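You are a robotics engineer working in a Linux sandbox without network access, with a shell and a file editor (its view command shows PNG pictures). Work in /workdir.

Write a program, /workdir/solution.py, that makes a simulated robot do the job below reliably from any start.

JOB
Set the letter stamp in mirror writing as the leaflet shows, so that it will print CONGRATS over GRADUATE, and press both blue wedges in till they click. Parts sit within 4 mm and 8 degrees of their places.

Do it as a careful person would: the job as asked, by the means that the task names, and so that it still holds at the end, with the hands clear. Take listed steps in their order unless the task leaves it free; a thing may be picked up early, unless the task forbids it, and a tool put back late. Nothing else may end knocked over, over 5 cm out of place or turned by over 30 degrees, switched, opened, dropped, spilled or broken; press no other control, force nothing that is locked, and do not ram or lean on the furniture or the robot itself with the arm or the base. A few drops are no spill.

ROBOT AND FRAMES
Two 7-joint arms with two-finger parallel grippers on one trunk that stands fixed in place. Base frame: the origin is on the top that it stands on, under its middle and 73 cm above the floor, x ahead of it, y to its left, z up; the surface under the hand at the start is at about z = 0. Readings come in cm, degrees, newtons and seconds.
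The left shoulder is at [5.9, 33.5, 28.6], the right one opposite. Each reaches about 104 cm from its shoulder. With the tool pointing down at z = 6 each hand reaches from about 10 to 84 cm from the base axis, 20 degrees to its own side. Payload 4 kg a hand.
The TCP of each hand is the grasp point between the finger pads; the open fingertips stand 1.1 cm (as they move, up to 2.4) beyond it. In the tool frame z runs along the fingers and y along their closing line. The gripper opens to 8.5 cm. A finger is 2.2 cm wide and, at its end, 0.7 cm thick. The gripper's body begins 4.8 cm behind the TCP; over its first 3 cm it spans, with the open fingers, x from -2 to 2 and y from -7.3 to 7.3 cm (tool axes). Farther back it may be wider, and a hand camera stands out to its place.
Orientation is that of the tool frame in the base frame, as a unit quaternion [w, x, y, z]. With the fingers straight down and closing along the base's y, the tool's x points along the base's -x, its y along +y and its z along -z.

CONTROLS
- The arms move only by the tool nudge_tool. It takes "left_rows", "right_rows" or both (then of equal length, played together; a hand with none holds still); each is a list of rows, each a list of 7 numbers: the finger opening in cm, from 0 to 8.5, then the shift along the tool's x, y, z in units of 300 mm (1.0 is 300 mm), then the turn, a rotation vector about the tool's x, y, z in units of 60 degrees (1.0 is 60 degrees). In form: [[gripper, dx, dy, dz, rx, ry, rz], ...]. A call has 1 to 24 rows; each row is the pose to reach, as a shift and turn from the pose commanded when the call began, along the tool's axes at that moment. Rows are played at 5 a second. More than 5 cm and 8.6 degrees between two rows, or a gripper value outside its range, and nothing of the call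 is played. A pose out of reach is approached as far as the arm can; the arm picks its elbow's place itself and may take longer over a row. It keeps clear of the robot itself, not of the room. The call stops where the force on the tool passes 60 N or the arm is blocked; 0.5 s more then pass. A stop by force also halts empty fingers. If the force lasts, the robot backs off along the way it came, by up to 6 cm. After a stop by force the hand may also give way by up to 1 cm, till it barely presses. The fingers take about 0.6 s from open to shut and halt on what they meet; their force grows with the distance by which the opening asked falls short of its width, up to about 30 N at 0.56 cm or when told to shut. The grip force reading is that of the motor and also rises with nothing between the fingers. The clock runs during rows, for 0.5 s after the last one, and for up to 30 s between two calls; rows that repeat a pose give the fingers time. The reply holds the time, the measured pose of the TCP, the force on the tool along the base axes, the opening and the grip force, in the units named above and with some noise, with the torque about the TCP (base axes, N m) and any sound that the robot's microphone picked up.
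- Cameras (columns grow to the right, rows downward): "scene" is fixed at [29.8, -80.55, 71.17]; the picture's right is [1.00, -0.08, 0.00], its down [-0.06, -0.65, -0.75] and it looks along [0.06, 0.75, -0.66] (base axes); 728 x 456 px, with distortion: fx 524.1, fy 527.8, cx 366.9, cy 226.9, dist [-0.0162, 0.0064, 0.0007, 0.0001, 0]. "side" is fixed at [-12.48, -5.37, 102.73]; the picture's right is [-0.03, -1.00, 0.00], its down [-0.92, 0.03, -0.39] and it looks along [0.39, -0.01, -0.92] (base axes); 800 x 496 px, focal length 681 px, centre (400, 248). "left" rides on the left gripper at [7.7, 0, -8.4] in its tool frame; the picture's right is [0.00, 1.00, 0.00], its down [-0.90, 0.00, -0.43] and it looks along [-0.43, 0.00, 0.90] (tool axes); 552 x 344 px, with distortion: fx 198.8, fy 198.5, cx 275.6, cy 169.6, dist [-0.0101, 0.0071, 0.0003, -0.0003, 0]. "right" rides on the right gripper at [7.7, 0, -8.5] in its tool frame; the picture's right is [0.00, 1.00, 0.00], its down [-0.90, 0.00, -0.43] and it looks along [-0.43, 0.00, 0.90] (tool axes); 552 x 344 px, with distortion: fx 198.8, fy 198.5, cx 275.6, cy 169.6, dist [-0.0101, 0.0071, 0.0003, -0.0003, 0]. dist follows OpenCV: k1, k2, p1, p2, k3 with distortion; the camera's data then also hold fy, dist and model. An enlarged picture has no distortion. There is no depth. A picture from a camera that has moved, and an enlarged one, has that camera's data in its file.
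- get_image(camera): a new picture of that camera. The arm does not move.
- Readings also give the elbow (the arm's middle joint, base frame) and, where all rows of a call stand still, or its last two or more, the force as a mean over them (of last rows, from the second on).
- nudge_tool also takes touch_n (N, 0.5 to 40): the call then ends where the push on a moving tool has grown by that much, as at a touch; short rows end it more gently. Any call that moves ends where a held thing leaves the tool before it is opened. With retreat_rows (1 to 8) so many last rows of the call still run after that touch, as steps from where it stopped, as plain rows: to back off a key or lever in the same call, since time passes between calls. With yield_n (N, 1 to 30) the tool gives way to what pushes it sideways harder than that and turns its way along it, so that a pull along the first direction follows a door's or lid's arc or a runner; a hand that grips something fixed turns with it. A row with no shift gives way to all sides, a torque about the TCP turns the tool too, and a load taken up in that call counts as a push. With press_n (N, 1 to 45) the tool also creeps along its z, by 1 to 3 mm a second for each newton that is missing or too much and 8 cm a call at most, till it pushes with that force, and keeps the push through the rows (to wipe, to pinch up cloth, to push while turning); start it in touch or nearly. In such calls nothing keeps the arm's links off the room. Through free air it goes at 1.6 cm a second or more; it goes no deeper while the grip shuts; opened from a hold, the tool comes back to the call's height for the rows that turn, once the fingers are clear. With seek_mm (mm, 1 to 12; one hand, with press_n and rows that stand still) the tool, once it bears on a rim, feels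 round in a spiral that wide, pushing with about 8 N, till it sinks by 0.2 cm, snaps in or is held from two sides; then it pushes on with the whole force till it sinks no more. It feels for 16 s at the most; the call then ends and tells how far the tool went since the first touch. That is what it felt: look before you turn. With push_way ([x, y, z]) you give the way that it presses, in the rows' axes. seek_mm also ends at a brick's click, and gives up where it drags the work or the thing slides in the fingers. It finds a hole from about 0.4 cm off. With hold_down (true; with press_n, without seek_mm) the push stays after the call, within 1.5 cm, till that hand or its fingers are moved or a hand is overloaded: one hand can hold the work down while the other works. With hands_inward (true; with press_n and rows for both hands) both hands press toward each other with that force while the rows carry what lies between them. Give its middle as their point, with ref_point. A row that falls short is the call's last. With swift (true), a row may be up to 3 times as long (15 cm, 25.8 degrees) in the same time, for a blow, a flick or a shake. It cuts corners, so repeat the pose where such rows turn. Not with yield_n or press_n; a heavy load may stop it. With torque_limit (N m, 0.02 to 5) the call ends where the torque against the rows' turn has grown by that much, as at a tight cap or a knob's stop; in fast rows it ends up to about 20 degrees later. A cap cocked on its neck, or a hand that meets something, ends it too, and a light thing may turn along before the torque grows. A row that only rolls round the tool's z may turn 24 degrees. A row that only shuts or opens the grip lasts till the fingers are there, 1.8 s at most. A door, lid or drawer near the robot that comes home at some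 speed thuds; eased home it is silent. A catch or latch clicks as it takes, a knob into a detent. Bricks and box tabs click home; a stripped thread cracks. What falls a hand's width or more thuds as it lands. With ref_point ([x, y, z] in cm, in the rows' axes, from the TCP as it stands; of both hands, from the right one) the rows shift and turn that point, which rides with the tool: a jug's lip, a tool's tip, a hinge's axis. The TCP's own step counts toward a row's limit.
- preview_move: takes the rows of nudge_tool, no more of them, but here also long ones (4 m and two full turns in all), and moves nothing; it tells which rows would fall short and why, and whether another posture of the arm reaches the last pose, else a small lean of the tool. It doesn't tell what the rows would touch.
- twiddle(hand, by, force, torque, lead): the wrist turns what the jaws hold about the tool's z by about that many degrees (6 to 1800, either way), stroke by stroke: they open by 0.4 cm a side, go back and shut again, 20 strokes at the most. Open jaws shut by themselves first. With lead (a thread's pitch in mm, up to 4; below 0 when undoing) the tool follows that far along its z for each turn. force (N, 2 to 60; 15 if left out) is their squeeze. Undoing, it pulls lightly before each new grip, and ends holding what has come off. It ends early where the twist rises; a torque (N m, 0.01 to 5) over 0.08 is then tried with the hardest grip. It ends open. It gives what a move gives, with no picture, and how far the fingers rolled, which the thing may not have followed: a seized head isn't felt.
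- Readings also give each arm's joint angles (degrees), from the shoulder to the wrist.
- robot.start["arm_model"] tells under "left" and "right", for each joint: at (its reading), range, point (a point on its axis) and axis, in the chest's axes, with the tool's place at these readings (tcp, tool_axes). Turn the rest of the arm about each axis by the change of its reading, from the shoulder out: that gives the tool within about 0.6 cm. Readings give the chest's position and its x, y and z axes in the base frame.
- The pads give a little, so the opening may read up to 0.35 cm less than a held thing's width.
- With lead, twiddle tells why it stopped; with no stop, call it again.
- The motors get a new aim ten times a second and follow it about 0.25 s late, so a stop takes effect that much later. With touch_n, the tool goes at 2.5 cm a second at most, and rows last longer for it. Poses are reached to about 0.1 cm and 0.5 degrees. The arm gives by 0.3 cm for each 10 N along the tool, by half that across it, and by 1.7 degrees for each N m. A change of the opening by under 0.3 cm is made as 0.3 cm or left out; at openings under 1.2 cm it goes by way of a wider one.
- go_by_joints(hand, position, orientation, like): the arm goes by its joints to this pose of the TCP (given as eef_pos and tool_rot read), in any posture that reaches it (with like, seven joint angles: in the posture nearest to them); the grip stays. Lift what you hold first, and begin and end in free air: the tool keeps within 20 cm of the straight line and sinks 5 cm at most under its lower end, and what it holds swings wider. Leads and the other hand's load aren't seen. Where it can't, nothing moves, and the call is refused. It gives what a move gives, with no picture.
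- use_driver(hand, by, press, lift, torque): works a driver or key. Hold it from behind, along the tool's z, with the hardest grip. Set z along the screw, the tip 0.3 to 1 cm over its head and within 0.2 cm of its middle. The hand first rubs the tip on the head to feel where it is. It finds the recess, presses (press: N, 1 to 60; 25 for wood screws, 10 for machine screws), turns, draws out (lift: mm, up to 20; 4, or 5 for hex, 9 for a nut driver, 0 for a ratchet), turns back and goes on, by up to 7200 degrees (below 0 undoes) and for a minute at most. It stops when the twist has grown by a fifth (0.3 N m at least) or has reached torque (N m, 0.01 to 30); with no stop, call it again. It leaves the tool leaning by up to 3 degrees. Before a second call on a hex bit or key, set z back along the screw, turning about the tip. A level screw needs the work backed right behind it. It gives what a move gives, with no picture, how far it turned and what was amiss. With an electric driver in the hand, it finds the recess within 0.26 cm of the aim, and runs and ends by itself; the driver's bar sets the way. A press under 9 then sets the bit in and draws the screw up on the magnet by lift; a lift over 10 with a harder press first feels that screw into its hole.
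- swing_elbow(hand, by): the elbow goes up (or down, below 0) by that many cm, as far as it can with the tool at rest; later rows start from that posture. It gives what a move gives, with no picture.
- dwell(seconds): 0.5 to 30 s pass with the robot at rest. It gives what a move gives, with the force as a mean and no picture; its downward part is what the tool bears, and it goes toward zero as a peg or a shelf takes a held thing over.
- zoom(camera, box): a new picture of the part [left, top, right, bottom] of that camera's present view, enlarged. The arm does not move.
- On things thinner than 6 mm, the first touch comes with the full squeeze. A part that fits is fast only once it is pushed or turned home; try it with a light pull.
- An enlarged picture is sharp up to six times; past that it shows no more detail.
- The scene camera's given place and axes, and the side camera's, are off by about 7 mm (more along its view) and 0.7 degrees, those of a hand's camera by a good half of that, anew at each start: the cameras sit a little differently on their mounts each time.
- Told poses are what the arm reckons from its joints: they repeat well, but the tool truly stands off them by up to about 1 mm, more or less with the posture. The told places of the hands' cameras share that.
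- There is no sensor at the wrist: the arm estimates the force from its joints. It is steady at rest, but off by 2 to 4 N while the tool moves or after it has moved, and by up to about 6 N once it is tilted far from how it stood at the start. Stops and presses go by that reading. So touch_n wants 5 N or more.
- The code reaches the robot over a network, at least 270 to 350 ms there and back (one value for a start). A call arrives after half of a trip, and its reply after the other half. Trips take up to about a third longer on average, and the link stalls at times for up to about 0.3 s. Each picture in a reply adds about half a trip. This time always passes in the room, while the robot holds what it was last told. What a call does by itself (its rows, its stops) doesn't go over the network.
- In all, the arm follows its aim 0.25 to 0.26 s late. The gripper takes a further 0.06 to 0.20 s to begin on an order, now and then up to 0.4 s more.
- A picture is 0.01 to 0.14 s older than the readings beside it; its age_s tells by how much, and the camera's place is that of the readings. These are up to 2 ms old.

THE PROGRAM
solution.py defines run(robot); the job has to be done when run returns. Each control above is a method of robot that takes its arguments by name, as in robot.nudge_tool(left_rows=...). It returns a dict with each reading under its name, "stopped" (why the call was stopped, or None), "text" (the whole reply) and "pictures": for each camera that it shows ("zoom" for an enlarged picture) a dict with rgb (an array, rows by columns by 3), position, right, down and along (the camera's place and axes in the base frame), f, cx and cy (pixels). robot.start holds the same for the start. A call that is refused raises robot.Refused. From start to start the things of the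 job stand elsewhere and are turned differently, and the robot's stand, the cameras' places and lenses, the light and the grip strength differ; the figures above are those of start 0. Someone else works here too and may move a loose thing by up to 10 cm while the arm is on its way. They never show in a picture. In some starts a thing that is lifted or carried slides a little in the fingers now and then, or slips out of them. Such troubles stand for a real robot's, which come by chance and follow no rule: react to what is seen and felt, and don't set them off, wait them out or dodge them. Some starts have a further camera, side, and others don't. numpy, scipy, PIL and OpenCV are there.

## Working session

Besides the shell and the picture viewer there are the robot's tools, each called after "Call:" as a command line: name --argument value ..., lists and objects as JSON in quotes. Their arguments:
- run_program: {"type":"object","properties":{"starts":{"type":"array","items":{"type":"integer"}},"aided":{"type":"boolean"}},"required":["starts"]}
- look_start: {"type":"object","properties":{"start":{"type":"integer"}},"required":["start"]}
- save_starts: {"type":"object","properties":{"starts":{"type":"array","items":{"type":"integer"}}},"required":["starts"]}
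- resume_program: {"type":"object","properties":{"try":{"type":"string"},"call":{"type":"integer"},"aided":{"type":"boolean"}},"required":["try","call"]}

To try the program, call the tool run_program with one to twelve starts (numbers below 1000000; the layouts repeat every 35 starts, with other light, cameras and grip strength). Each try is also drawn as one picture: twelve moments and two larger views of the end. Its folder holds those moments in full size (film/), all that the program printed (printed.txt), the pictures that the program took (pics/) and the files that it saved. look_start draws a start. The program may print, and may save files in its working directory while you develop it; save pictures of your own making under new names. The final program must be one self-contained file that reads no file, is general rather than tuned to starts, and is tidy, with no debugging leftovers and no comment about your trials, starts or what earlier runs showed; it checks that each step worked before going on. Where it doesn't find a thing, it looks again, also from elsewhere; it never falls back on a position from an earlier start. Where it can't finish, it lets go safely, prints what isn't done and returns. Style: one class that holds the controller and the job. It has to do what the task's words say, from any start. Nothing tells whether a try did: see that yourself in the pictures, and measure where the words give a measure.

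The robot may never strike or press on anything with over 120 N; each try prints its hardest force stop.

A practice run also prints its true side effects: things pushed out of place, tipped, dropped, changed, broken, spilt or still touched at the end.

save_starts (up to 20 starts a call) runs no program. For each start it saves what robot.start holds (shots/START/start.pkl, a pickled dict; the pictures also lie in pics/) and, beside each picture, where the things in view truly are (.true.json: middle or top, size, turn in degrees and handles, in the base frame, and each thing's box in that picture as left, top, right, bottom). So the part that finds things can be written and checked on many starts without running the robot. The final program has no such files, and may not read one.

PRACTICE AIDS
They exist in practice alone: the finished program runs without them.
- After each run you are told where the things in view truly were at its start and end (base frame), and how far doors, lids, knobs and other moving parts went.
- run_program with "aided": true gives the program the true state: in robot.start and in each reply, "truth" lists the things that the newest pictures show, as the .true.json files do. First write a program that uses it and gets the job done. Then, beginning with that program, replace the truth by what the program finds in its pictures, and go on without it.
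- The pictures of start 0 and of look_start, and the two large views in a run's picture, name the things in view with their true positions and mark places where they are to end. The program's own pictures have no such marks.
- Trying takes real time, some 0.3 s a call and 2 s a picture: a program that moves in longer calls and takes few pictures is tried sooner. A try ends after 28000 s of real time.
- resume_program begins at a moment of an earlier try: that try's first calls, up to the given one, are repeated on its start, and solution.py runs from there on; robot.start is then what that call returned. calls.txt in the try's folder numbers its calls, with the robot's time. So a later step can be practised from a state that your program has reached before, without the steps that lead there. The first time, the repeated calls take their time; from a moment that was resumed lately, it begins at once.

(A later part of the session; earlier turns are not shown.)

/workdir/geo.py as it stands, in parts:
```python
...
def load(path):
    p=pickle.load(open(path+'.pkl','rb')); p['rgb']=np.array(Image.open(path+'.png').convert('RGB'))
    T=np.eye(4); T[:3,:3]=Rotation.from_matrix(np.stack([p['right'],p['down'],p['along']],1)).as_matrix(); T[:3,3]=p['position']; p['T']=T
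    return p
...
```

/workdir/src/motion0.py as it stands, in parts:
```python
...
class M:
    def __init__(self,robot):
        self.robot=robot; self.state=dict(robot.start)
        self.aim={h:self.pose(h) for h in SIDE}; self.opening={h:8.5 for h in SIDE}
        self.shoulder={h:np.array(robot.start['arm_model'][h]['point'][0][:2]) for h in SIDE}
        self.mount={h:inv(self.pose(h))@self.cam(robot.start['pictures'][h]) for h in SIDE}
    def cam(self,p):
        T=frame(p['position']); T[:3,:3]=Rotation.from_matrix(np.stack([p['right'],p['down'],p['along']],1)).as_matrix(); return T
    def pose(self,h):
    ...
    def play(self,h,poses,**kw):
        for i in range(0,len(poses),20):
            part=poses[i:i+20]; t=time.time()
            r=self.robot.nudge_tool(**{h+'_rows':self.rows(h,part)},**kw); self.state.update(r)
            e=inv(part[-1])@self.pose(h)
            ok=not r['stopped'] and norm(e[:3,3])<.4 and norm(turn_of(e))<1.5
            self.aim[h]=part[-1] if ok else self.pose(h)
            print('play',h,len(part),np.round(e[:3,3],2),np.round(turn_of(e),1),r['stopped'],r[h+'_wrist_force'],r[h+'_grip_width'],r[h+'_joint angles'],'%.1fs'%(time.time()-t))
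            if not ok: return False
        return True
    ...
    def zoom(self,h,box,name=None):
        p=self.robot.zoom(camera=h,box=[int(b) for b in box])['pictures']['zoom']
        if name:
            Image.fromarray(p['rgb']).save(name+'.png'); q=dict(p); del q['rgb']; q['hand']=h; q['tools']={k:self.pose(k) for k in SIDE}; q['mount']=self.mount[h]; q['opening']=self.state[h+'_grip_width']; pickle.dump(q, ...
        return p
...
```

View /workdir/v/m.png

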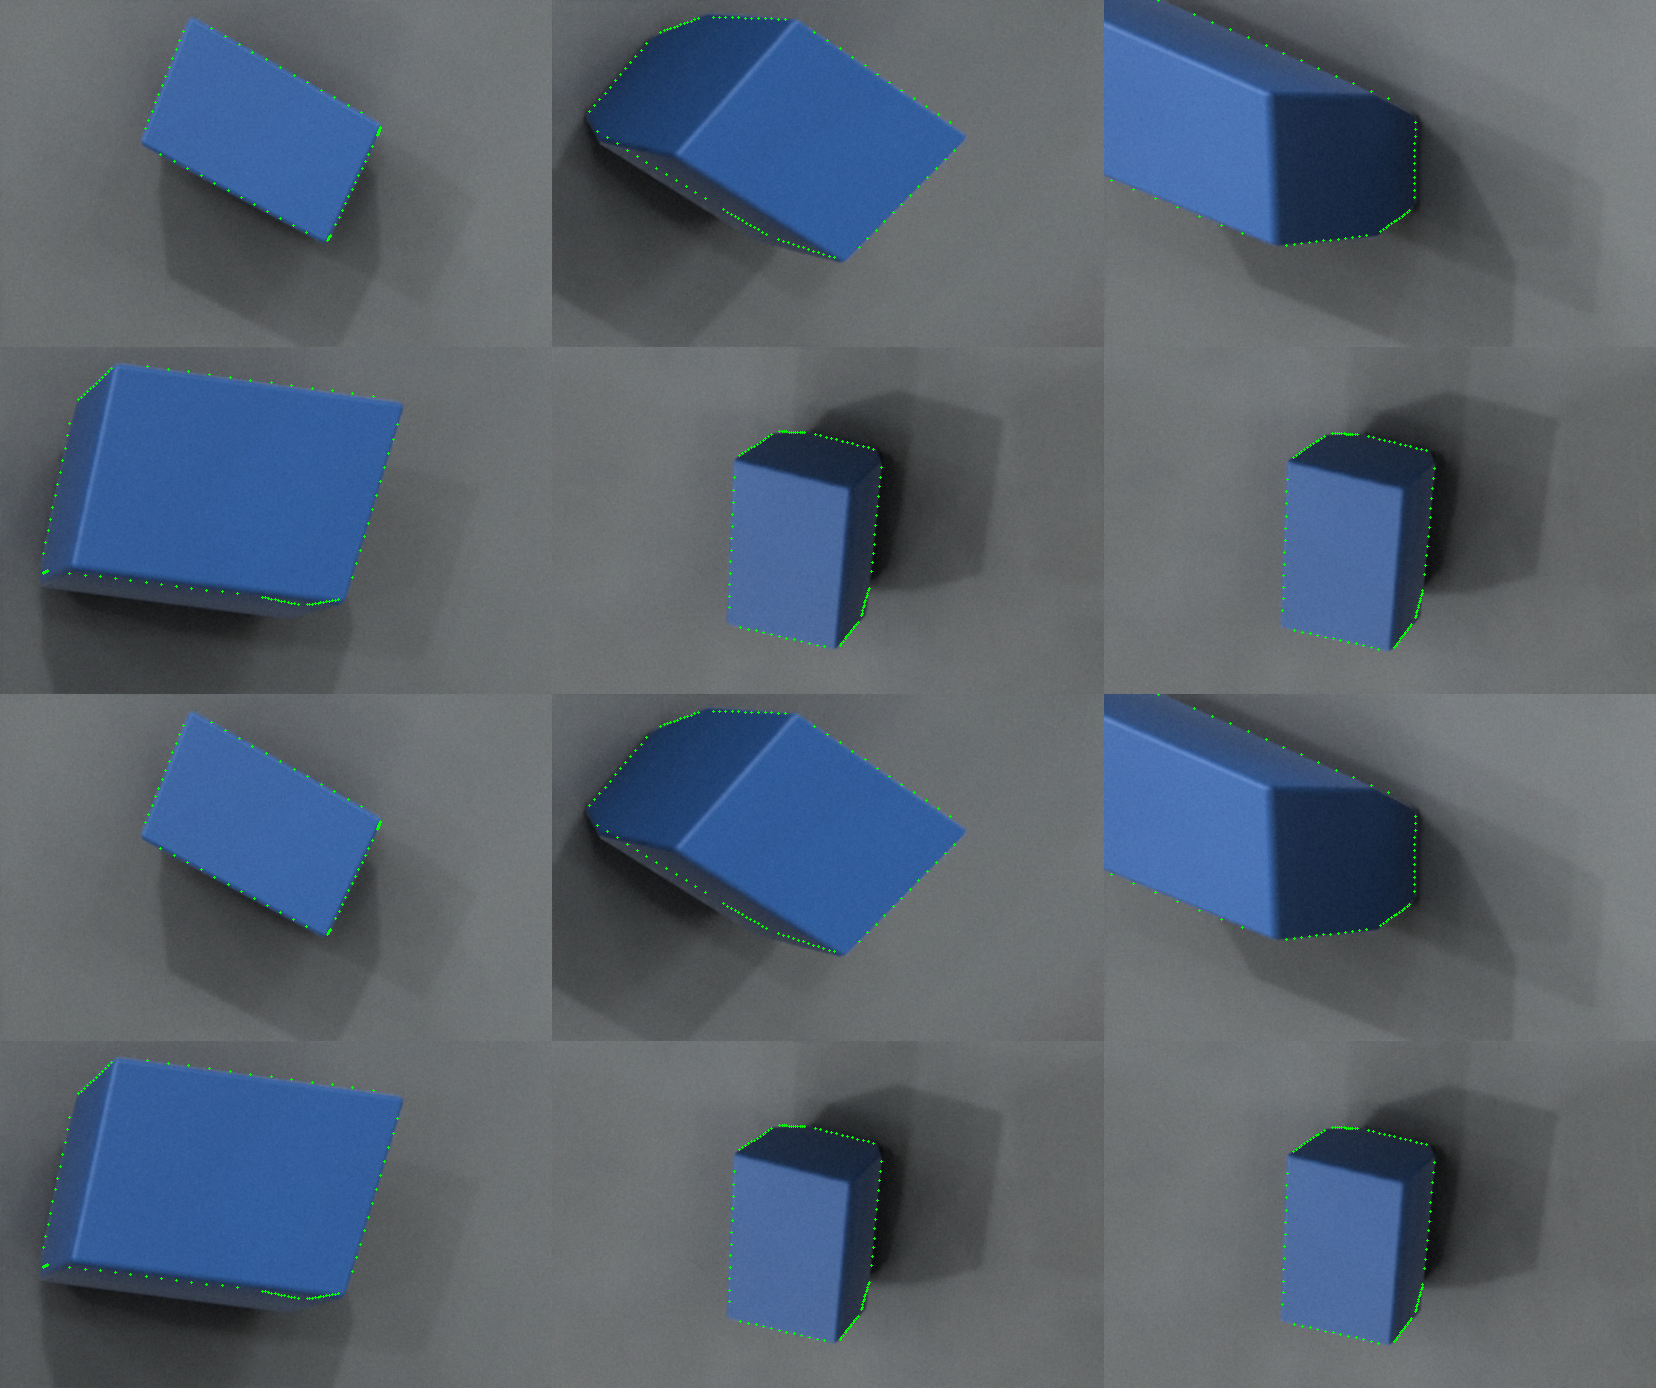

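```bash
cd /workdir; cat > src/a_head.py <<'E'
"""Sets the letter stamp in mirror writing and locks both rows with their wedges.

Lengths are in cm and angles in degrees. A pose is a 4 x 4 matrix in the base frame. The holder's
frame lies in the middle of its top, with the blue triangles at -x and the first row at +y. A part's
frame lies in the middle of its body and is parallel to the holder's once the part is set.
"""
import itertools
from collections import Counter
from types import SimpleNamespace

import cv2
import numpy as np
from numpy.linalg import inv, norm
from scipy import ndimage
from scipy.spatial import ConvexHull
from scipy.spatial.transform import Rotation


def frame(shift=(0, 0, 0), turn=(0, 0, 0)):
    pose = np.eye(4)
    pose[:3, :3] = cv2.Rodrigues(np.radians(np.array(turn, float)))[0]
    pose[:3, 3] = shift
    return pose


def turn_of(pose):
    return Rotation.from_matrix(pose[:3, :3]).as_rotvec(degrees=True)


def twist(pose):
    return np.r_[pose[:3, 3], turn_of(pose)]


def apply(pose, points):
    return np.asarray(points, float) @ pose[:3, :3].T + pose[:3, 3]


def unit(vectors):
    return vectors / np.maximum(norm(vectors, axis=-1, keepdims=True), 1e-9)


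def lattice(*axes):
    return np.stack(np.meshgrid(*axes, indexing='ij'), -1).astype(float)


def upright(point, yaw):
    """The tool pointing straight down, with its camera looking towards the heading yaw."""
    return frame(point, (0, 0, yaw)) @ frame(turn=(0, 180, 0))


def arc(x, y, rx, ry, start, end):
    return [(x + rx * np.cos(a), y + ry * np.sin(a)) for a in np.radians(np.linspace(start, end, 30))]


def edge(start, end, way, layer, gap):
    """Rows of point, direction, the way in which the picture's layer gets darker, and that layer."""
    start, end = np.array(start, float), np.array(end, float)
    count = max(2, round(norm(end - start) / gap))
    points = start + np.outer((np.arange(count) + 0.5) / count, end - start)
    return np.c_[points, np.tile(np.r_[unit(end - start), way, layer], (count, 1))]


def block(*levels):
    """A convex body through rectangles, each given by its half sides and its height."""
    return ConvexHull([(a * x, b * y, z) for x, y, z in levels for a in (1, -1) for b in (1, -1)])


def glyph(*strokes):
    """A mirrored letter as a coarse picture of the tile's face and as points round its outline."""
    ink = np.zeros((240, 180), np.uint8)
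    for stroke in strokes:
        points = (np.array(stroke) * (-100, 100) + (89.5, 119.5)) * 16
        cv2.polylines(ink, [points.round().astype(np.int32)], False, 1, 27, shift=4)
    rims = []
    for contour in cv2.findContours(ink, cv2.RETR_LIST, cv2.CHAIN_APPROX_NONE)[0]:
        points = (contour[:, 0] - (89.5, 119.5)) / 100
        along = unit(np.roll(points, -5, 0) - np.roll(points, 5, 0))
        rims.append(np.c_[points, along][::9])
    face = cv2.GaussianBlur(ink.astype(float), (0, 0), 5)[15:226:14, 13:168:14].T
    return SimpleNamespace(face=unit(face.mean() - face.ravel()), rim=np.vstack(rims))


SIDE = {'left': 1, 'right': -1}
GREEN, BLUE, PINKNESS, BLUENESS = range(4)

ROWS = ('CONGRATS', 'GRADUATE')
WEDGE = 'wedge'
SYMMETRIC = ('O', 'N', 'S', WEDGE)
GLYPHS = {
    'A': glyph([(-.526, -.8), (0, .8), (.526, -.8)], [(-.35, -.324), (.35, -.324)]),
    'C': glyph(arc(.033, 0, .545, .8, 47.5, 312.5)),
    'D': glyph([(-.461, -.8), (-.461, .8), *arc(-.154, 0, .659, .8, 90, -90), (-.461, -.8)]),
    'E': glyph([(.44, .8), (-.45, .8), (-.45, -.8), (.44, -.8)], [(-.45, 0), (.3, 0)]),
    'G': glyph([*arc(0, 0, .527, .8, 52, 329), (.49, -.083), (.034, -.083)]),
    'N': glyph([(-.476, -.8), (-.476, .8), (.476, -.8), (.476, .8)]),
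    'O': glyph(arc(0, 0, .535, .8, 0, 360)),
    'R': glyph([(-.451, -.8), (-.451, .8), *arc(.028, .382, .433, .418, 90, -90), (-.451, -.036)],
               [(0, -.036), (.486, -.8)]),
    'S': glyph(arc(0, .4, .471, .4, 25.5, 268) + arc(0, -.4, .471, .4, 88, -154.5)),
    'T': glyph([(-.52, .8), (.52, .8)], [(0, .8), (0, -.8)]),
    'U': glyph([(-.478, .8), *arc(0, -.3, .478, .5, 180, 360), (.478, .8)]),
}

# Half sizes of the things, and the heights of a letter's top and of the holder's top.
TILE_HALF = np.array([0.9, 1.2, 0.72])
WEDGE_HALF = np.array([0.7, 1.2, 0.72])
HOLDER_HALF = np.array([9.8, 4.8, 0.75])
SLOT_HALF = np.array([8.02, 1.228])
LETTER_TOP = 0.98
HOLDER_TOP = 1.8
ROW_Y = (2.25, -2.25)
TRIANGLE_X = -8.85
TILE_BODY = block((0.885, 1.185, 0.705), (0.885, 1.185, -0.705))
WEDGE_BODY = block((0.695, 1.195, 0.715), (0.695, 1.195, -0.27), (0.47, 1.1, -0.715))
FACE = lattice(np.linspace(-0.77, 0.77, 12), np.linspace(-1.05, 1.05, 16), [0.85]).reshape(-1, 3)

# The hand camera's whole picture, and the part of the table that is mapped.
PICTURE = np.array([552, 344])
CELL = 0.25
TABLE = lattice(np.arange(-8, 68, CELL), np.arange(-66, 66, CELL), [0])[:, :, 0]


def hand_boxes(opening):
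    """The hand as boxes in the tool frame, each by its lowest and highest corner; fingers first."""
    pad, tip = opening / 2, np.sqrt(5.7 ** 2 - (opening / 2 - 0.5) ** 2) - 3.2
    finger = [((-1.1, pad, tip - 3.8), (1.1, pad + 0.7, tip)),
              ((-1.1, pad + 0.7, tip - 4.4), (1.1, pad + 1.35, tip - 0.7)),
              ((-1.5, pad, tip - 6.4), (1.5, pad + 3.2, tip - 4.2)),
              ((-1.9, 0, -8.6), (1.9, min(pad + 4.2, 7.3), -4.8))]
    boxes = finger + [((x0, -y1, z0), (x1, -y0, z1)) for (x0, y0, z0), (x1, y1, z1) in finger]
    return np.array(boxes + [((-0.9, -7, -8.2), (0.9, 7, -6)), ((-5.6, -2, -12.4), (-3, 2, -8.5)),
                             ((3.5, -1.6, -12.5), (9.8, 1.6, -8.2)), ((3, -4.8, -17), (7.7, 4.8, -14)),
                             ((-3.8, -2, -34), (3.8, 2, -9)), ((-2, -3.8, -34), (2, 3.8, -9))])


class Trouble(Exception):
    """A step that could not be done."""


E
cat > src/c_see.py <<'E'
    # ------------------------------------------------------------------ pictures

    def look(self, hand, point=None, radius=3.0):
        """A picture from the hand's camera: all of it, or enlarged round a point."""
        size, corner = PICTURE, np.zeros(2)
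        if point is not None:
            lens = self.robot.start['pictures'][hand]
            local = apply(inv(self.tool(hand) @ self.mount[hand]), point)
            size = PICTURE * np.clip(2 * radius * lens['f'] / local[2] / PICTURE[1], 1 / 6, 1)
            centre = local[:2] / local[2] * lens['f'] + (lens['cx'], lens['cy'])
            corner = np.clip(centre - size / 2, 0, PICTURE - size)
        box = [int(round(v)) for v in (*corner, *(corner + size))]
        reply = self.robot.zoom(camera=hand, box=box)
        return self.develop(hand, reply['pictures']['zoom'], self.state[hand + '_grip_width'])

    def develop(self, hand, picture, opening):
        """Balances a picture's colours, splits it into layers and marks where the fingers hide it."""
        rgb = cv2.GaussianBlur(picture['rgb'].astype(np.float32), (0, 0), 0.8)
        if hand not in self.white:
            self.white[hand] = self.find_white(rgb)
        rgb /= self.white[hand]
        red, green, blue = rgb.transpose(2, 0, 1)
        tool = self.camera_pose(picture) @ inv(self.told_mount[hand])
        view = SimpleNamespace(
            hand=hand, tool=tool, pose=tool @ self.mount[hand], rgb=rgb,
            f=picture['f'], centre=np.array([picture['cx'], picture['cy']]) - 0.5,
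            layers=np.stack([green, blue, 2.5 * ((red + blue) / 2 - green),
                             150 * (blue - red) / (rgb.mean(2) + 60)]),
            clear=np.ones(green.shape, np.uint8))
        for low, high in hand_boxes(opening)[:8]:
            corners = self.project(view, apply(tool, list(itertools.product(*zip(low, high)))))
            cv2.fillConvexPoly(view.clear, cv2.convexHull(corners.astype(np.int32)), 0)
        view.clear = cv2.erode(view.clear, np.ones((9, 9), np.uint8), borderValue=0)
        return view

    @staticmethod
    def camera_pose(picture):
        axes = np.stack([picture['right'], picture['down'], picture['along']], 1)
        return frame(picture['position'], Rotation.from_matrix(axes).as_rotvec(degrees=True))

    @staticmethod
    def find_white(rgb):
        """The colour cast, from the grey and white things in a picture."""
        pixels = rgb[(rgb[..., 1] > 60) & (rgb[..., 1] < 235)]
        tints = np.log((pixels + 6) / (pixels[:, 1:2] + 6))
        white = np.median(tints[abs(tints[:, 0] - tints[:, 2]) < 0.25], 0)
        for _ in range(3):
            white = np.median(tints[norm(tints - white, axis=1) < 0.1], 0)
        return np.exp(white)

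    @staticmethod
    def project(view, points, pose=None):
        local = apply(inv(view.pose if pose is None else pose), points)
        return local[..., :2] / np.maximum(local[..., 2:], 0.1) * view.f + view.centre

    def sample(self, view, points):
        """The colours at an array of points in the room; NaN where they are hidden."""
        pixels = self.project(view, points).astype(np.float32)
        colours = cv2.remap(view.rgb, pixels, None, cv2.INTER_LINEAR)
        colours[cv2.remap(view.clear, pixels, None, cv2.INTER_NEAREST) == 0] = np.nan
        return colours

    @staticmethod
    def tints(colours):
        """How pink, how blue and how warm colours are, whatever their brightness."""
        red, green, blue = np.moveaxis(np.log(np.maximum(colours, 0) + 12), -1, 0)
        lit = np.clip(colours.max(-1) / 25 - 1, 0, 1)
        return (np.clip(((red + blue) / 2 - green - 0.03) / 0.08, 0, 1) * lit * (blue - red < 0.25),
                np.clip((blue - red - 0.3) / 0.3, 0, 1) * lit * (red + blue - 2 * green > -0.4),
                red - blue)

    # ------------------------------------------------------------------ fitting shapes to edges

    def outline(self, kind, eye):
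        """The edges of a thing that show from the point eye, all in the thing's frame."""
        if kind == 'holder':
            return self.holder_edges()
        body, layer = (WEDGE_BODY, BLUENESS) if kind == WEDGE else (TILE_BODY, PINKNESS)
        facing = body.equations[:, :3] @ unit(eye) + body.equations[:, 3] / norm(eye) > 0.15
        edges = []
        for face, corner in zip(*np.nonzero(facing[:, None] & ~facing[body.neighbors])):
            inner, start, end = body.points[np.roll(body.simplices[face], -corner)]
            edges.append(edge(start, end, unit(start - inner), layer, 0.12))
        if kind in GLYPHS and unit(eye)[2] > 0.3:
            x, y, dx, dy = GLYPHS[kind].rim.T
            wall_shows = -dy * (eye[0] - x) + dx * (eye[1] - y) > 0
            z, zero = np.where(wall_shows, TILE_HALF[2], LETTER_TOP), np.zeros(len(x))
            edges.append(np.c_[x, y, z, dx, dy, zero, dy, -dx, zero, zero + GREEN])
        return np.vstack(edges)

    def holder_edges(self):
        """The holder's rim and the rims of the slots, as far as these are empty."""
        (length, width, _), (end, half) = HOLDER_HALF, SLOT_HALF
        edges = []
        for s in (1, -1):
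            edges += [edge((1 - length, s * width, 0), (length - 1, s * width, 0), (0, s, 0), BLUE, 0.3),
                      edge((s * length, 1 - width, 0), (s * length, width - 1, 0), (s, 0, 0), BLUE, 0.2)]
        for y, count in zip(ROW_Y, self.filled):
            free = end - count * (2 * TILE_HALF[0]) - (0.8 if count else 0.1)
            for s in (1, -1):
                if free > 1 - end:
                    edges.append(edge((0.1 - end, y + s * half, 0), (free, y + s * half, 0), (0, -s, 0), BLUE, 0.2))
                if count == 0 or (s < 0 and free > -end):
                    edges.append(edge((s * end, y - 1.1, 0), (s * end, y + 1.1, 0), (-s, 0, 0), BLUE, 0.15))
        return np.vstack(edges)

    def find_edges(self, view, kind, pose, reach):
        """Searches across each edge of a thing, so many cm to either side, for the picture's edge."""
        eye = apply(inv(pose), view.pose[:3, 3])
        edges = self.outline(kind, eye)
        points, layer = edges[:, :3], edges[:, 9].astype(int)
        pixels, along, across = (self.project(view, apply(pose, points + 0.01 * way))
                                 for way in (0, edges[:, 3:6], edges[:, 6:9]))
        along = unit(along - pixels)
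        normal = along[:, ::-1] * (1, -1)
        normal *= np.sign(np.sum(normal * (across - pixels), 1))[:, None]
        scale = view.f / norm(eye)
        span = max(reach * scale, 1.5)
        steps = np.arange(-np.ceil(span) - 1.5, np.ceil(span) + 1.6, 0.5)
        probes = (pixels[:, None, None] + normal[:, None, None] * steps[:, None, None]
                  + along[:, None, None] * np.array([[-1.5], [0], [1.5]]))
        where = [np.broadcast_to(layer[:, None, None], probes.shape[:3]), probes[..., 1], probes[..., 0]]
        profile = ndimage.map_coordinates(view.layers, where, order=1).mean(2)
        seen = ndimage.map_coordinates(view.clear, [pixels[:, 1], pixels[:, 0]], order=0) > 0
        fall = (profile[:, :-4] - profile[:, 4:]) * np.exp(-0.5 * (steps[2:-2] / span / 1.5) ** 2)
        best, each = np.argmax(fall[:, 1:-1], 1) + 1, np.arange(len(fall))
        before, peak, after = (fall[each, best + k] for k in (-1, 0, 1))
        offset = steps[best + 2] + np.clip((before - after) / np.minimum(before - 2 * peak + after, -1e-6), -2, 2) / 4
        weight = np.clip(peak / 4 - 1, 0, 1) * seen
        for k in set(layer[seen]):
            weight[layer == k] *= np.clip(3 * peak[layer == k] / max(np.median(peak[seen & (layer == k)]), 1), 0, 1)
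        close = abs(offset) < max(0.045 * scale, 0.8)
        return SimpleNamespace(points=points, pixels=pixels + normal * offset[:, None], normal=normal,
                               weight=weight, span=span, seen=seen.mean(),
                               support=np.sum(weight * close) / max(seen.sum(), 20))

    def misfit(self, view, found, pose, camera=None):
        return np.sum((self.project(view, apply(pose, found.points), camera) - found.pixels) * found.normal, 1)

    @staticmethod
    def solve(residuals, size, finds):
        """Robust least squares; the residuals are those of the edges found, then those of the priors."""
        weight = np.concatenate([found.weight for found in finds])
        span = np.concatenate([np.full(len(found.weight), found.span) for found in finds])
        start = residuals(np.zeros(size))
        slope = np.stack([residuals(step) - start for step in 1e-3 * np.eye(size)], 1) / 1e-3
        step, trust = np.zeros(size), np.ones(len(start))
        for _ in range(6):
            error = (start + slope @ step)[:len(weight)]
            trust[:len(weight)] = np.sqrt(weight / (1 + (3 * error / span) ** 2)) / (0.5 + span / 4)
            step = np.linalg.lstsq(slope * trust[:, None], -start * trust, rcond=None)[0]
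        return step

    def fit(self, view, kind, pose, spread, reaches=(0.25, 0.15, 0.08, 0.05), anchor=None):
        """Fits a thing's pose to a picture; it is expected within spread (cm, degrees) of the anchor."""
        back = inv(pose if anchor is None else anchor)
        for reach in reaches:
            found = self.find_edges(view, kind, pose, reach)

            def residuals(step):
                moved = pose @ frame(step[:3], step[3:])
                return np.r_[self.misfit(view, found, moved), twist(back @ moved) / spread]

            step = self.solve(residuals, 6, [found])
            pose = pose @ frame(step[:3], step[3:])
        found = self.find_edges(view, kind, pose, 0.12)
        thing = SimpleNamespace(kind=kind, pose=pose, score=found.support, seen=found.seen)
        if kind in GLYPHS:
            face = self.sample(view, apply(pose, FACE)[None])[0, :, 1]
            face = np.nan_to_num(face - np.nanmean(face)) if np.isfinite(face).any() else np.zeros(len(FACE))
            thing.score = (thing.score + unit(face) @ GLYPHS[kind].face) / 2
        return thing

    # ------------------------------------------------------------------ finding things

    def spots(self, view, centre=None):
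        """Pink and blue patches of a part's size, as (is it blue, point), nearest to centre first."""
        points = TABLE + (0, 0, 1)
        if centre is not None:
            points = lattice(np.arange(-6, 6, 0.1), np.arange(-6, 6, 0.1), [0])[:, :, 0] + centre
        cell = points[1, 0, 0] - points[0, 0, 0]
        found = []
        for blue, tint in enumerate(self.tints(self.sample(view, points))[:2]):
            tint = ndimage.gaussian_filter(np.nan_to_num(tint), 0.7 / cell)
            peaks = (tint > 0.35) & (tint == ndimage.maximum_filter(tint, round(2 / cell)))
            found += [(bool(blue), point) for point in points[peaks]]
        return sorted(found, key=lambda spot: norm(spot[1] - (view.pose[:3, 3] if centre is None else centre)))

    def guess_letters(self, view, point):
        """The likeliest letters and poses for a tile near a point, by matching its face."""
        scale = view.f / norm(view.pose[:3, 3] - point)
        image = np.pad(cv2.GaussianBlur(view.layers[GREEN], (0, 0), 0.05 * scale), 1, 'edge')
        tilts = [(0, 0, 0)] + [(14 * np.cos(a), 14 * np.sin(a), 0) for a in np.radians(range(0, 360, 60))]
        poses = [frame(point, tilt) @ frame(turn=(0, 0, yaw)) for tilt in tilts for yaw in range(0, 180, 10)]
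        shifts = apply(view.pose, lattice(*[np.linspace(-0.66, 0.66, 12)] * 2, [0]).reshape(-1, 3)) - view.pose[:3, 3]
        pixels = (np.array([self.project(view, apply(pose, FACE)) for pose in poses])[:, None]
                  + (self.project(view, point + shifts) - self.project(view, point))[:, None])
        pixels = np.clip(pixels + 1.5, 0, np.array(image.shape[::-1]) - 1).astype(np.int32)
        faces = image[pixels[..., 1], pixels[..., 0]]
        faces = unit(faces - faces.mean(-1, keepdims=True))
        guesses = []
        for letter, shape in GLYPHS.items():
            for flip in (0,) if letter in SYMMETRIC else (0, 180):
                match = faces @ (shape.face[::-1] if flip else shape.face).astype(np.float32)
                i, j = np.unravel_index(np.argmax(match), match.shape)
                guesses.append((match[i, j], letter, frame(shifts[j]) @ poses[i] @ frame(turn=(0, 0, flip))))
        return [guess[1:] for guess in sorted(guesses, key=lambda guess: -guess[0])[:4]]

    def identify(self, view, blue, point):
        """The part that best explains the patch at a point."""
        if blue:
            guesses = [(WEDGE, frame(point, (0, 0, yaw))) for yaw in range(0, 180, 20)]
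        else:
            guesses = self.guess_letters(view, point)
        fits = []
        for kind, pose in guesses:
            level = frame(point, (0, 0, np.degrees(np.arctan2(pose[1, 0], pose[0, 0]))))
            reaches = (0.5, 0.35) * blue + (0.25, 0.15, 0.08, 0.05)
            fits.append(self.fit(view, kind, pose, (1, 1, 0.15, 6, 6, 30), reaches, level))
        return max(fits, key=lambda part: part.score)

    def match_holder(self, view):
        """The holder in a wide picture, by its light frame, its dark slots and its blue triangles."""
        x, y = np.moveaxis(abs(lattice(np.arange(-10.4, 10.5, 0.4), np.arange(-5.2, 5.3, 0.4))), -1, 0)
        inside = (x < HOLDER_HALF[0]) & (y < HOLDER_HALF[1])
        slots = (x < SLOT_HALF[0]) & (abs(y - ROW_Y[0]) < SLOT_HALF[1])
        pattern = cv2.GaussianBlur(np.float32(0.5 * inside - slots), (0, 0), 0.7)
        ground = lattice(*[np.arange(-48, 48, 0.4)] * 2, [0])[:, :, 0]
        guesses = []
        for yaw in range(0, 180, 5):
            points = apply(frame((30, view.pose[1, 3], HOLDER_TOP), (0, 0, yaw)), ground)
            colours = self.sample(view, points)
            pink, blue, _ = self.tints(colours)
            light = np.float32(colours[..., 2] * (1 - 0.7 * pink) * (1 - 0.7 * blue))
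            light[np.isnan(light)] = np.nanmedian(light)
            light += np.random.default_rng(0).normal(0, 3, light.shape)
            match = cv2.matchTemplate(light, pattern, cv2.TM_CCOEFF_NORMED)
            i, j = np.unravel_index(np.argmax(match), match.shape)
            guesses.append((match[i, j], frame(points[i + len(x) // 2, j + len(x[0]) // 2], (0, 0, yaw))))
        pose = max(guesses, key=lambda guess: guess[0])[1]
        pose = max((pose, pose @ frame(turn=(0, 0, 180))), key=lambda turned: self.triangles(view, turned))
        return self.fit(view, 'holder', pose, (1, 1, 0.2, 1, 1, 5), (0.7, 0.5, 0.3, 0.2, 0.1))

    def triangles(self, view, pose):
        """Above 0 if the picture shows the triangles where this pose of the holder has them."""
        marks = lattice(TRIANGLE_X + np.linspace(-0.8, 0.8, 9), np.linspace(-0.8, 0.8, 9), [0]).reshape(-1, 3)
        ends = [apply(pose, (marks + (0, y, 0)) * (s, 1, 1)) for s in (1, -1) for y in ROW_Y]
        blue = self.tints(self.sample(view, np.array(ends)))[1].max(1)
        return np.nansum((blue - 0.3) * (1, 1, -1, -1))

E
cat > t_see.py <<'E'
import sys,pickle,time,glob,os
from PIL import Image
src=open('src/a_head.py').read()+'class S:\n'+open('src/c_see.py').read()
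exec(src)
def mk():
    s=S(); s.white={}; s.mount={}; s.told_mount={}; s.filled=[0,0]; return s
def ld(s,path):
    p=pickle.load(open(path+'.pkl','rb')); p['rgb']=np.array(Image.open(path+'.png').convert('RGB'))
    h=p['hand']; s.told_mount[h]=p['mount']; s.mount.setdefault(h,p['mount']); return s.develop(h,p,p['opening'])
def draw(s,v,t):
    im=np.clip(v.rgb,0,255).astype(np.uint8).copy(); f=s.find_edges(v,t.kind,t.pose,.12)
    for u,w in zip(s.project(v,apply(t.pose,f.points)),f.weight): cv2.circle(im,(int(u[0]+.5),int(u[1]+.5)),0,(0,255,0) if w>.5 else (255,0,0),-1)
    return im
if __name__=='__main__':
  for st in (1,5,11,20,24,26):
    d=f'runs/008_start{st}/'; s=mk(); tr=pickle.load(open(d+'truth.pkl','rb')); tr=tr if isinstance(tr,list) else tr['things']
    if st==1: print(tr[1])
    for n in ('left1','right1','left0','right0'):
        v=ld(s,d+n); t0=time.time(); h=s.match_holder(v); print(st,n,'holder',np.round(twist(h.pose),1),round(h.score,2),round(h.seen,2),round(s.triangles(v,h.pose),2),tr[0]['centre'],tr[0].get('yaw'),len(s.spots(v)),'%.1fs'%(time.time()-t0))
    out=[]
    for f in sorted(glob.glob(d+'*1_*.png')):
        i=int(f.split('_')[-1][:-4])
        if i==0: continue
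        v=ld(s,f[:-4]); t0=time.time(); sp=s.spots(v,np.r_[tr[i]['centre'][:2],1])
        if not sp: out.append('none'); continue
        t=s.identify(v,*sp[0]); yaw=np.degrees(np.arctan2(t.pose[1,0],t.pose[0,0]))
        e=(yaw-tr[i]['yaw']+180)%360-180
        if t.kind in SYMMETRIC: e=(e+90)%180-90
        out.append('%s/%s %.2f e%.0f d%.1f'%(t.kind,tr[i]['name'].split()[-1],t.score,e,norm(t.pose[:2,3]-tr[i]['centre'][:2])))
    print('   ',' | '.join(out),'%.2fs'%(time.time()-t0))
E
python3 t_see.py
```

```text
{'name': 'letter c tile', 'centre': [38.5, -0.3, 1.1], 'size': [1.8, 2.4, 1.7], 'yaw': -99.0, 'tilt': 12, 'foot_top_z': [0.0, 2.2]}
1 left1 holder [ 29.6   4.4   1.4   0.4   0.1 -89.9] 1.0 0.93 0.11 [29.7, 3.5, 1.2] -90.0 10 0.6s
1 right1 holder [ 29.5   3.7   2.   -0.3  -0.5 -89.4] 1.0 0.55 0.6 [29.7, 3.5, 1.2] -90.0 17 0.6s
1 left0 holder [  56.1   45.8    1.5   -0.8   -0.4 -151.4] 0.31 1.0 -0.02 [29.7, 3.5, 1.2] -90.0 4 0.6s
1 right0 holder [  37.3  -58.8    1.8    1.5   -1.9 -179.7] 0.42 0.93 0.6 [29.7, 3.5, 1.2] -90.0 14 0.6s
    C/tile 0.93 e0 d0.9 | A/tile 0.81 e0 d1.0 | U/tile 0.85 e0 d0.8 | A/tile 0.88 e1 d0.8 | T/tile 0.85 e-1 d0.9 | O/tile 0.94 e-0 d0.9 | N/tile 0.89 e0 d0.8 | C/tile 0.95 e1 d0.3 | R/tile 0.79 e0 d0.1 | A/tile 0.79 e-0 d0.2 | U/tile 0.85 e0 d0.3 | G/tile 0.90 e0 d0.3 | R/tile 0.78 e0 d0.1 | A/tile 0.88 e1 d0.1 | T/tile 0.87 e0 d0.2 | S/tile 0.74 e1 d0.3 | G/tile 0.88 e1 d0.1 0.34s
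5 left1 holder [ 29.5   8.5   2.3   0.5   0.1 -89.7] 1.0 1.0 1.57 [29.7, 8.5, 1.2] -90.0 12 0.6s
5 right1 holder [ 29.5   8.3   1.7   0.4   0.1 -89.9] 1.0 0.34 0.6 [29.7, 8.5, 1.2] -90.0 22 0.6s
5 left0 holder [  60.7   53.7    1.8   -0.6   -0.3 -146.7] 0.29 1.0 0.35 [29.7, 8.5, 1.2] -90.0 5 0.6s
5 right0 holder [ 69.  -45.6   1.7   0.3  -1.3  85.9] 0.34 1.0 0.0 [29.7, 8.5, 1.2] -90.0 16 0.6s
    C/tile 0.90 e1 d0.4 | R/tile 0.84 e-0 d0.2 | A/tile 0.79 e0 d0.4 | T/tile 0.87 e0 d0.3 | O/tile 0.90 e-0 d0.2 | S/tile 0.79 e-0 d0.2 | G/tile 0.85 e0 d0.1 | R/tile 0.84 e-0 d0.2 | A/tile 0.78 e-0 d0.2 | G/tile 0.86 e0 d0.2 | R/tile 0.91 e-0 d0.2 | A/tile 0.82 e-0 d0.2 | T/tile 0.71 e-0 d0.3 | S/tile 0.72 e-0 d0.3 | G/tile 0.88 e0 d0.3 0.25s
11 left1 holder [ 34.7   3.1   2.3   0.3  -0.3 -89.9] 1.0 0.85 0.88 [34.7, 3.5, 1.2] -90.0 10 0.6s
11 right1 holder [ 34.8   3.7   1.8  -0.3  -0.2 -90.7] 1.0 0.55 0.6 [34.7, 3.5, 1.2] -90.0 14 0.6s
11 left0 holder [  67.    41.8    1.9   -0.7   -0.6 -153.5] 0.2 1.0 -0.0 [34.7, 3.5, 1.2] -90.0 3 0.6s
11 right0 holder [ 55.7 -44.6   2.1  -2.8  -1.   83. ] 0.54 1.0 0.0 [34.7, 3.5, 1.2] -90.0 14 0.6s
    A/tile 0.75 e1 d0.5 | D/tile 0.93 e-0 d0.3 | U/tile 0.83 e-1 d0.4 | A/tile 0.88 e1 d0.4 | T/tile 0.85 e0 d0.4 | O/tile 0.86 e-1 d0.3 | R/tile 0.86 e-0 d0.3 | A/tile 0.89 e-0 d0.3 | T/tile 0.81 e-0 d0.4 | G/tile 0.86 e-1 d0.2 | R/tile 0.89 e-0 d0.2 | A/tile 0.85 e0 d0.5 | T/tile 0.94 e-1 d0.2 | S/tile 0.78 e-1 d0.5 | G/tile 0.92 e-1 d0.1 0.25s
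20 left1 holder [ 4.230e+01  2.020e+01  2.100e+00  1.000e-01  8.000e-01 -1.659e+02] 1.0 1.0 0.8 [42.1, 19.6, 1.2] -165.0 9 0.6s
20 right1 holder [ 58.2 -32.5   1.9  -1.2  -1.2  77.2] 0.46 0.52 0.59 [42.1, 19.6, 1.2] -165.0 18 0.6s
20 left0 holder [61.9 45.2  1.4  0.2  0.2 22.5] 0.31 1.0 0.03 [42.1, 19.6, 1.2] -165.0 2 0.6s
20 right0 holder [ 54.6 -43.    1.6   0.8   2.   90.8] 0.37 1.0 0.0 [42.1, 19.6, 1.2] -165.0 10 0.6s
    C/tile 0.86 e0 d0.5 | D/tile 0.93 e-1 d0.7 | U/tile 0.92 e-0 d0.7 | A/tile 0.91 e-0 d0.7 | T/tile 0.85 e-1 d1.1 | O/tile 0.89 e-1 d0.8 | C/tile 0.92 e0 d0.2 | R/tile 0.81 e-0 d0.3 | A/tile 0.86 e0 d0.4 | U/tile 0.83 e1 d0.3 | G/tile 0.88 e-0 d0.2 | R/tile 0.85 e0 d0.2 | A/tile 0.85 e0 d0.3 | T/tile 0.78 e0 d0.4 | S/tile 0.83 e1 d0.2 0.24s
24 left1 holder [  66.     5.2    1.8   -2.1    1.2 -178.8] 0.27 0.97 0.3 [25.2, -16.8, 1.2] 159.0 6 0.6s
24 right1 holder [ 2.540e+01 -1.650e+01  2.200e+00  1.000e-01  1.000e-01  1.592e+02] 1.0 1.0 0.54 [25.2, -16.8, 1.2] 159.0 13 0.6s
24 left0 holder [ 9.6 34.5  1.6 -2.3 -1.7 88.6] 0.3 1.0 0.0 [25.2, -16.8, 1.2] 159.0 0 0.6s
24 right0 holder [ 55.7 -58.1   1.7   0.1   0.6  79.4] 0.44 0.53 0.6 [25.2, -16.8, 1.2] 159.0 15 0.6s
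    C/tile 0.94 e-0 d0.5 | U/tile 0.86 e1 d0.5 | T/tile 0.91 e0 d0.5 | N/tile 0.90 e-1 d0.5 | D/tile 0.91 e-0 d0.3 | A/tile 0.89 e-1 d0.3 | O/tile 0.88 e-1 d0.3 | G/tile 0.88 e0 d0.3 | A/tile 0.73 e0 d0.4 | S/tile 0.75 e-1 d0.1 0.25s
26 left1 holder [33.7 15.2  2.4  0.4 -0.5  6.6] 1.0 1.0 0.0 [33.6, 15.9, 1.2] 7.0 8 0.5s
26 right1 holder [ 48.3 -45.3   1.6  -1.4   1.7 -94.6] 0.43 0.75 0.6 [33.6, 15.9, 1.2] 7.0 19 0.5s
26 left0 holder [42.9 44.9  1.9 -0.5 -0.8 90.2] 0.25 1.0 0.0 [33.6, 15.9, 1.2] 7.0 4 0.6s
26 right0 holder [ 52.2 -50.1   1.3   4.2   5.2  87.4] 0.64 0.81 0.6 [33.6, 15.9, 1.2] 7.0 15 0.6s
    C/tile 0.82 e0 d0.6 | D/tile 0.90 e0 d0.4 | U/tile 0.93 e-0 d0.8 | A/tile 0.86 e-0 d0.5 | T/tile 0.89 e1 d0.6 | O/tile 0.96 e-0 d0.7 | N/tile 0.79 e-0 d0.8 | R/tile 0.65 e-1 d1.0 | A/tile 0.77 e-0 d1.1 | U/tile 0.90 e-0 d1.0 | N/tile 0.82 e-1 d1.0 | G/tile 0.83 e-1 d0.9 | R/tile 0.85 e-0 d0.9 | A/tile 0.83 e-1 d0.9 | T/tile 0.86 e-0 d1.0 | S/tile 0.89 e0 d0.9 | G/tile 0.85 e-1 d0.7 0.44s
```

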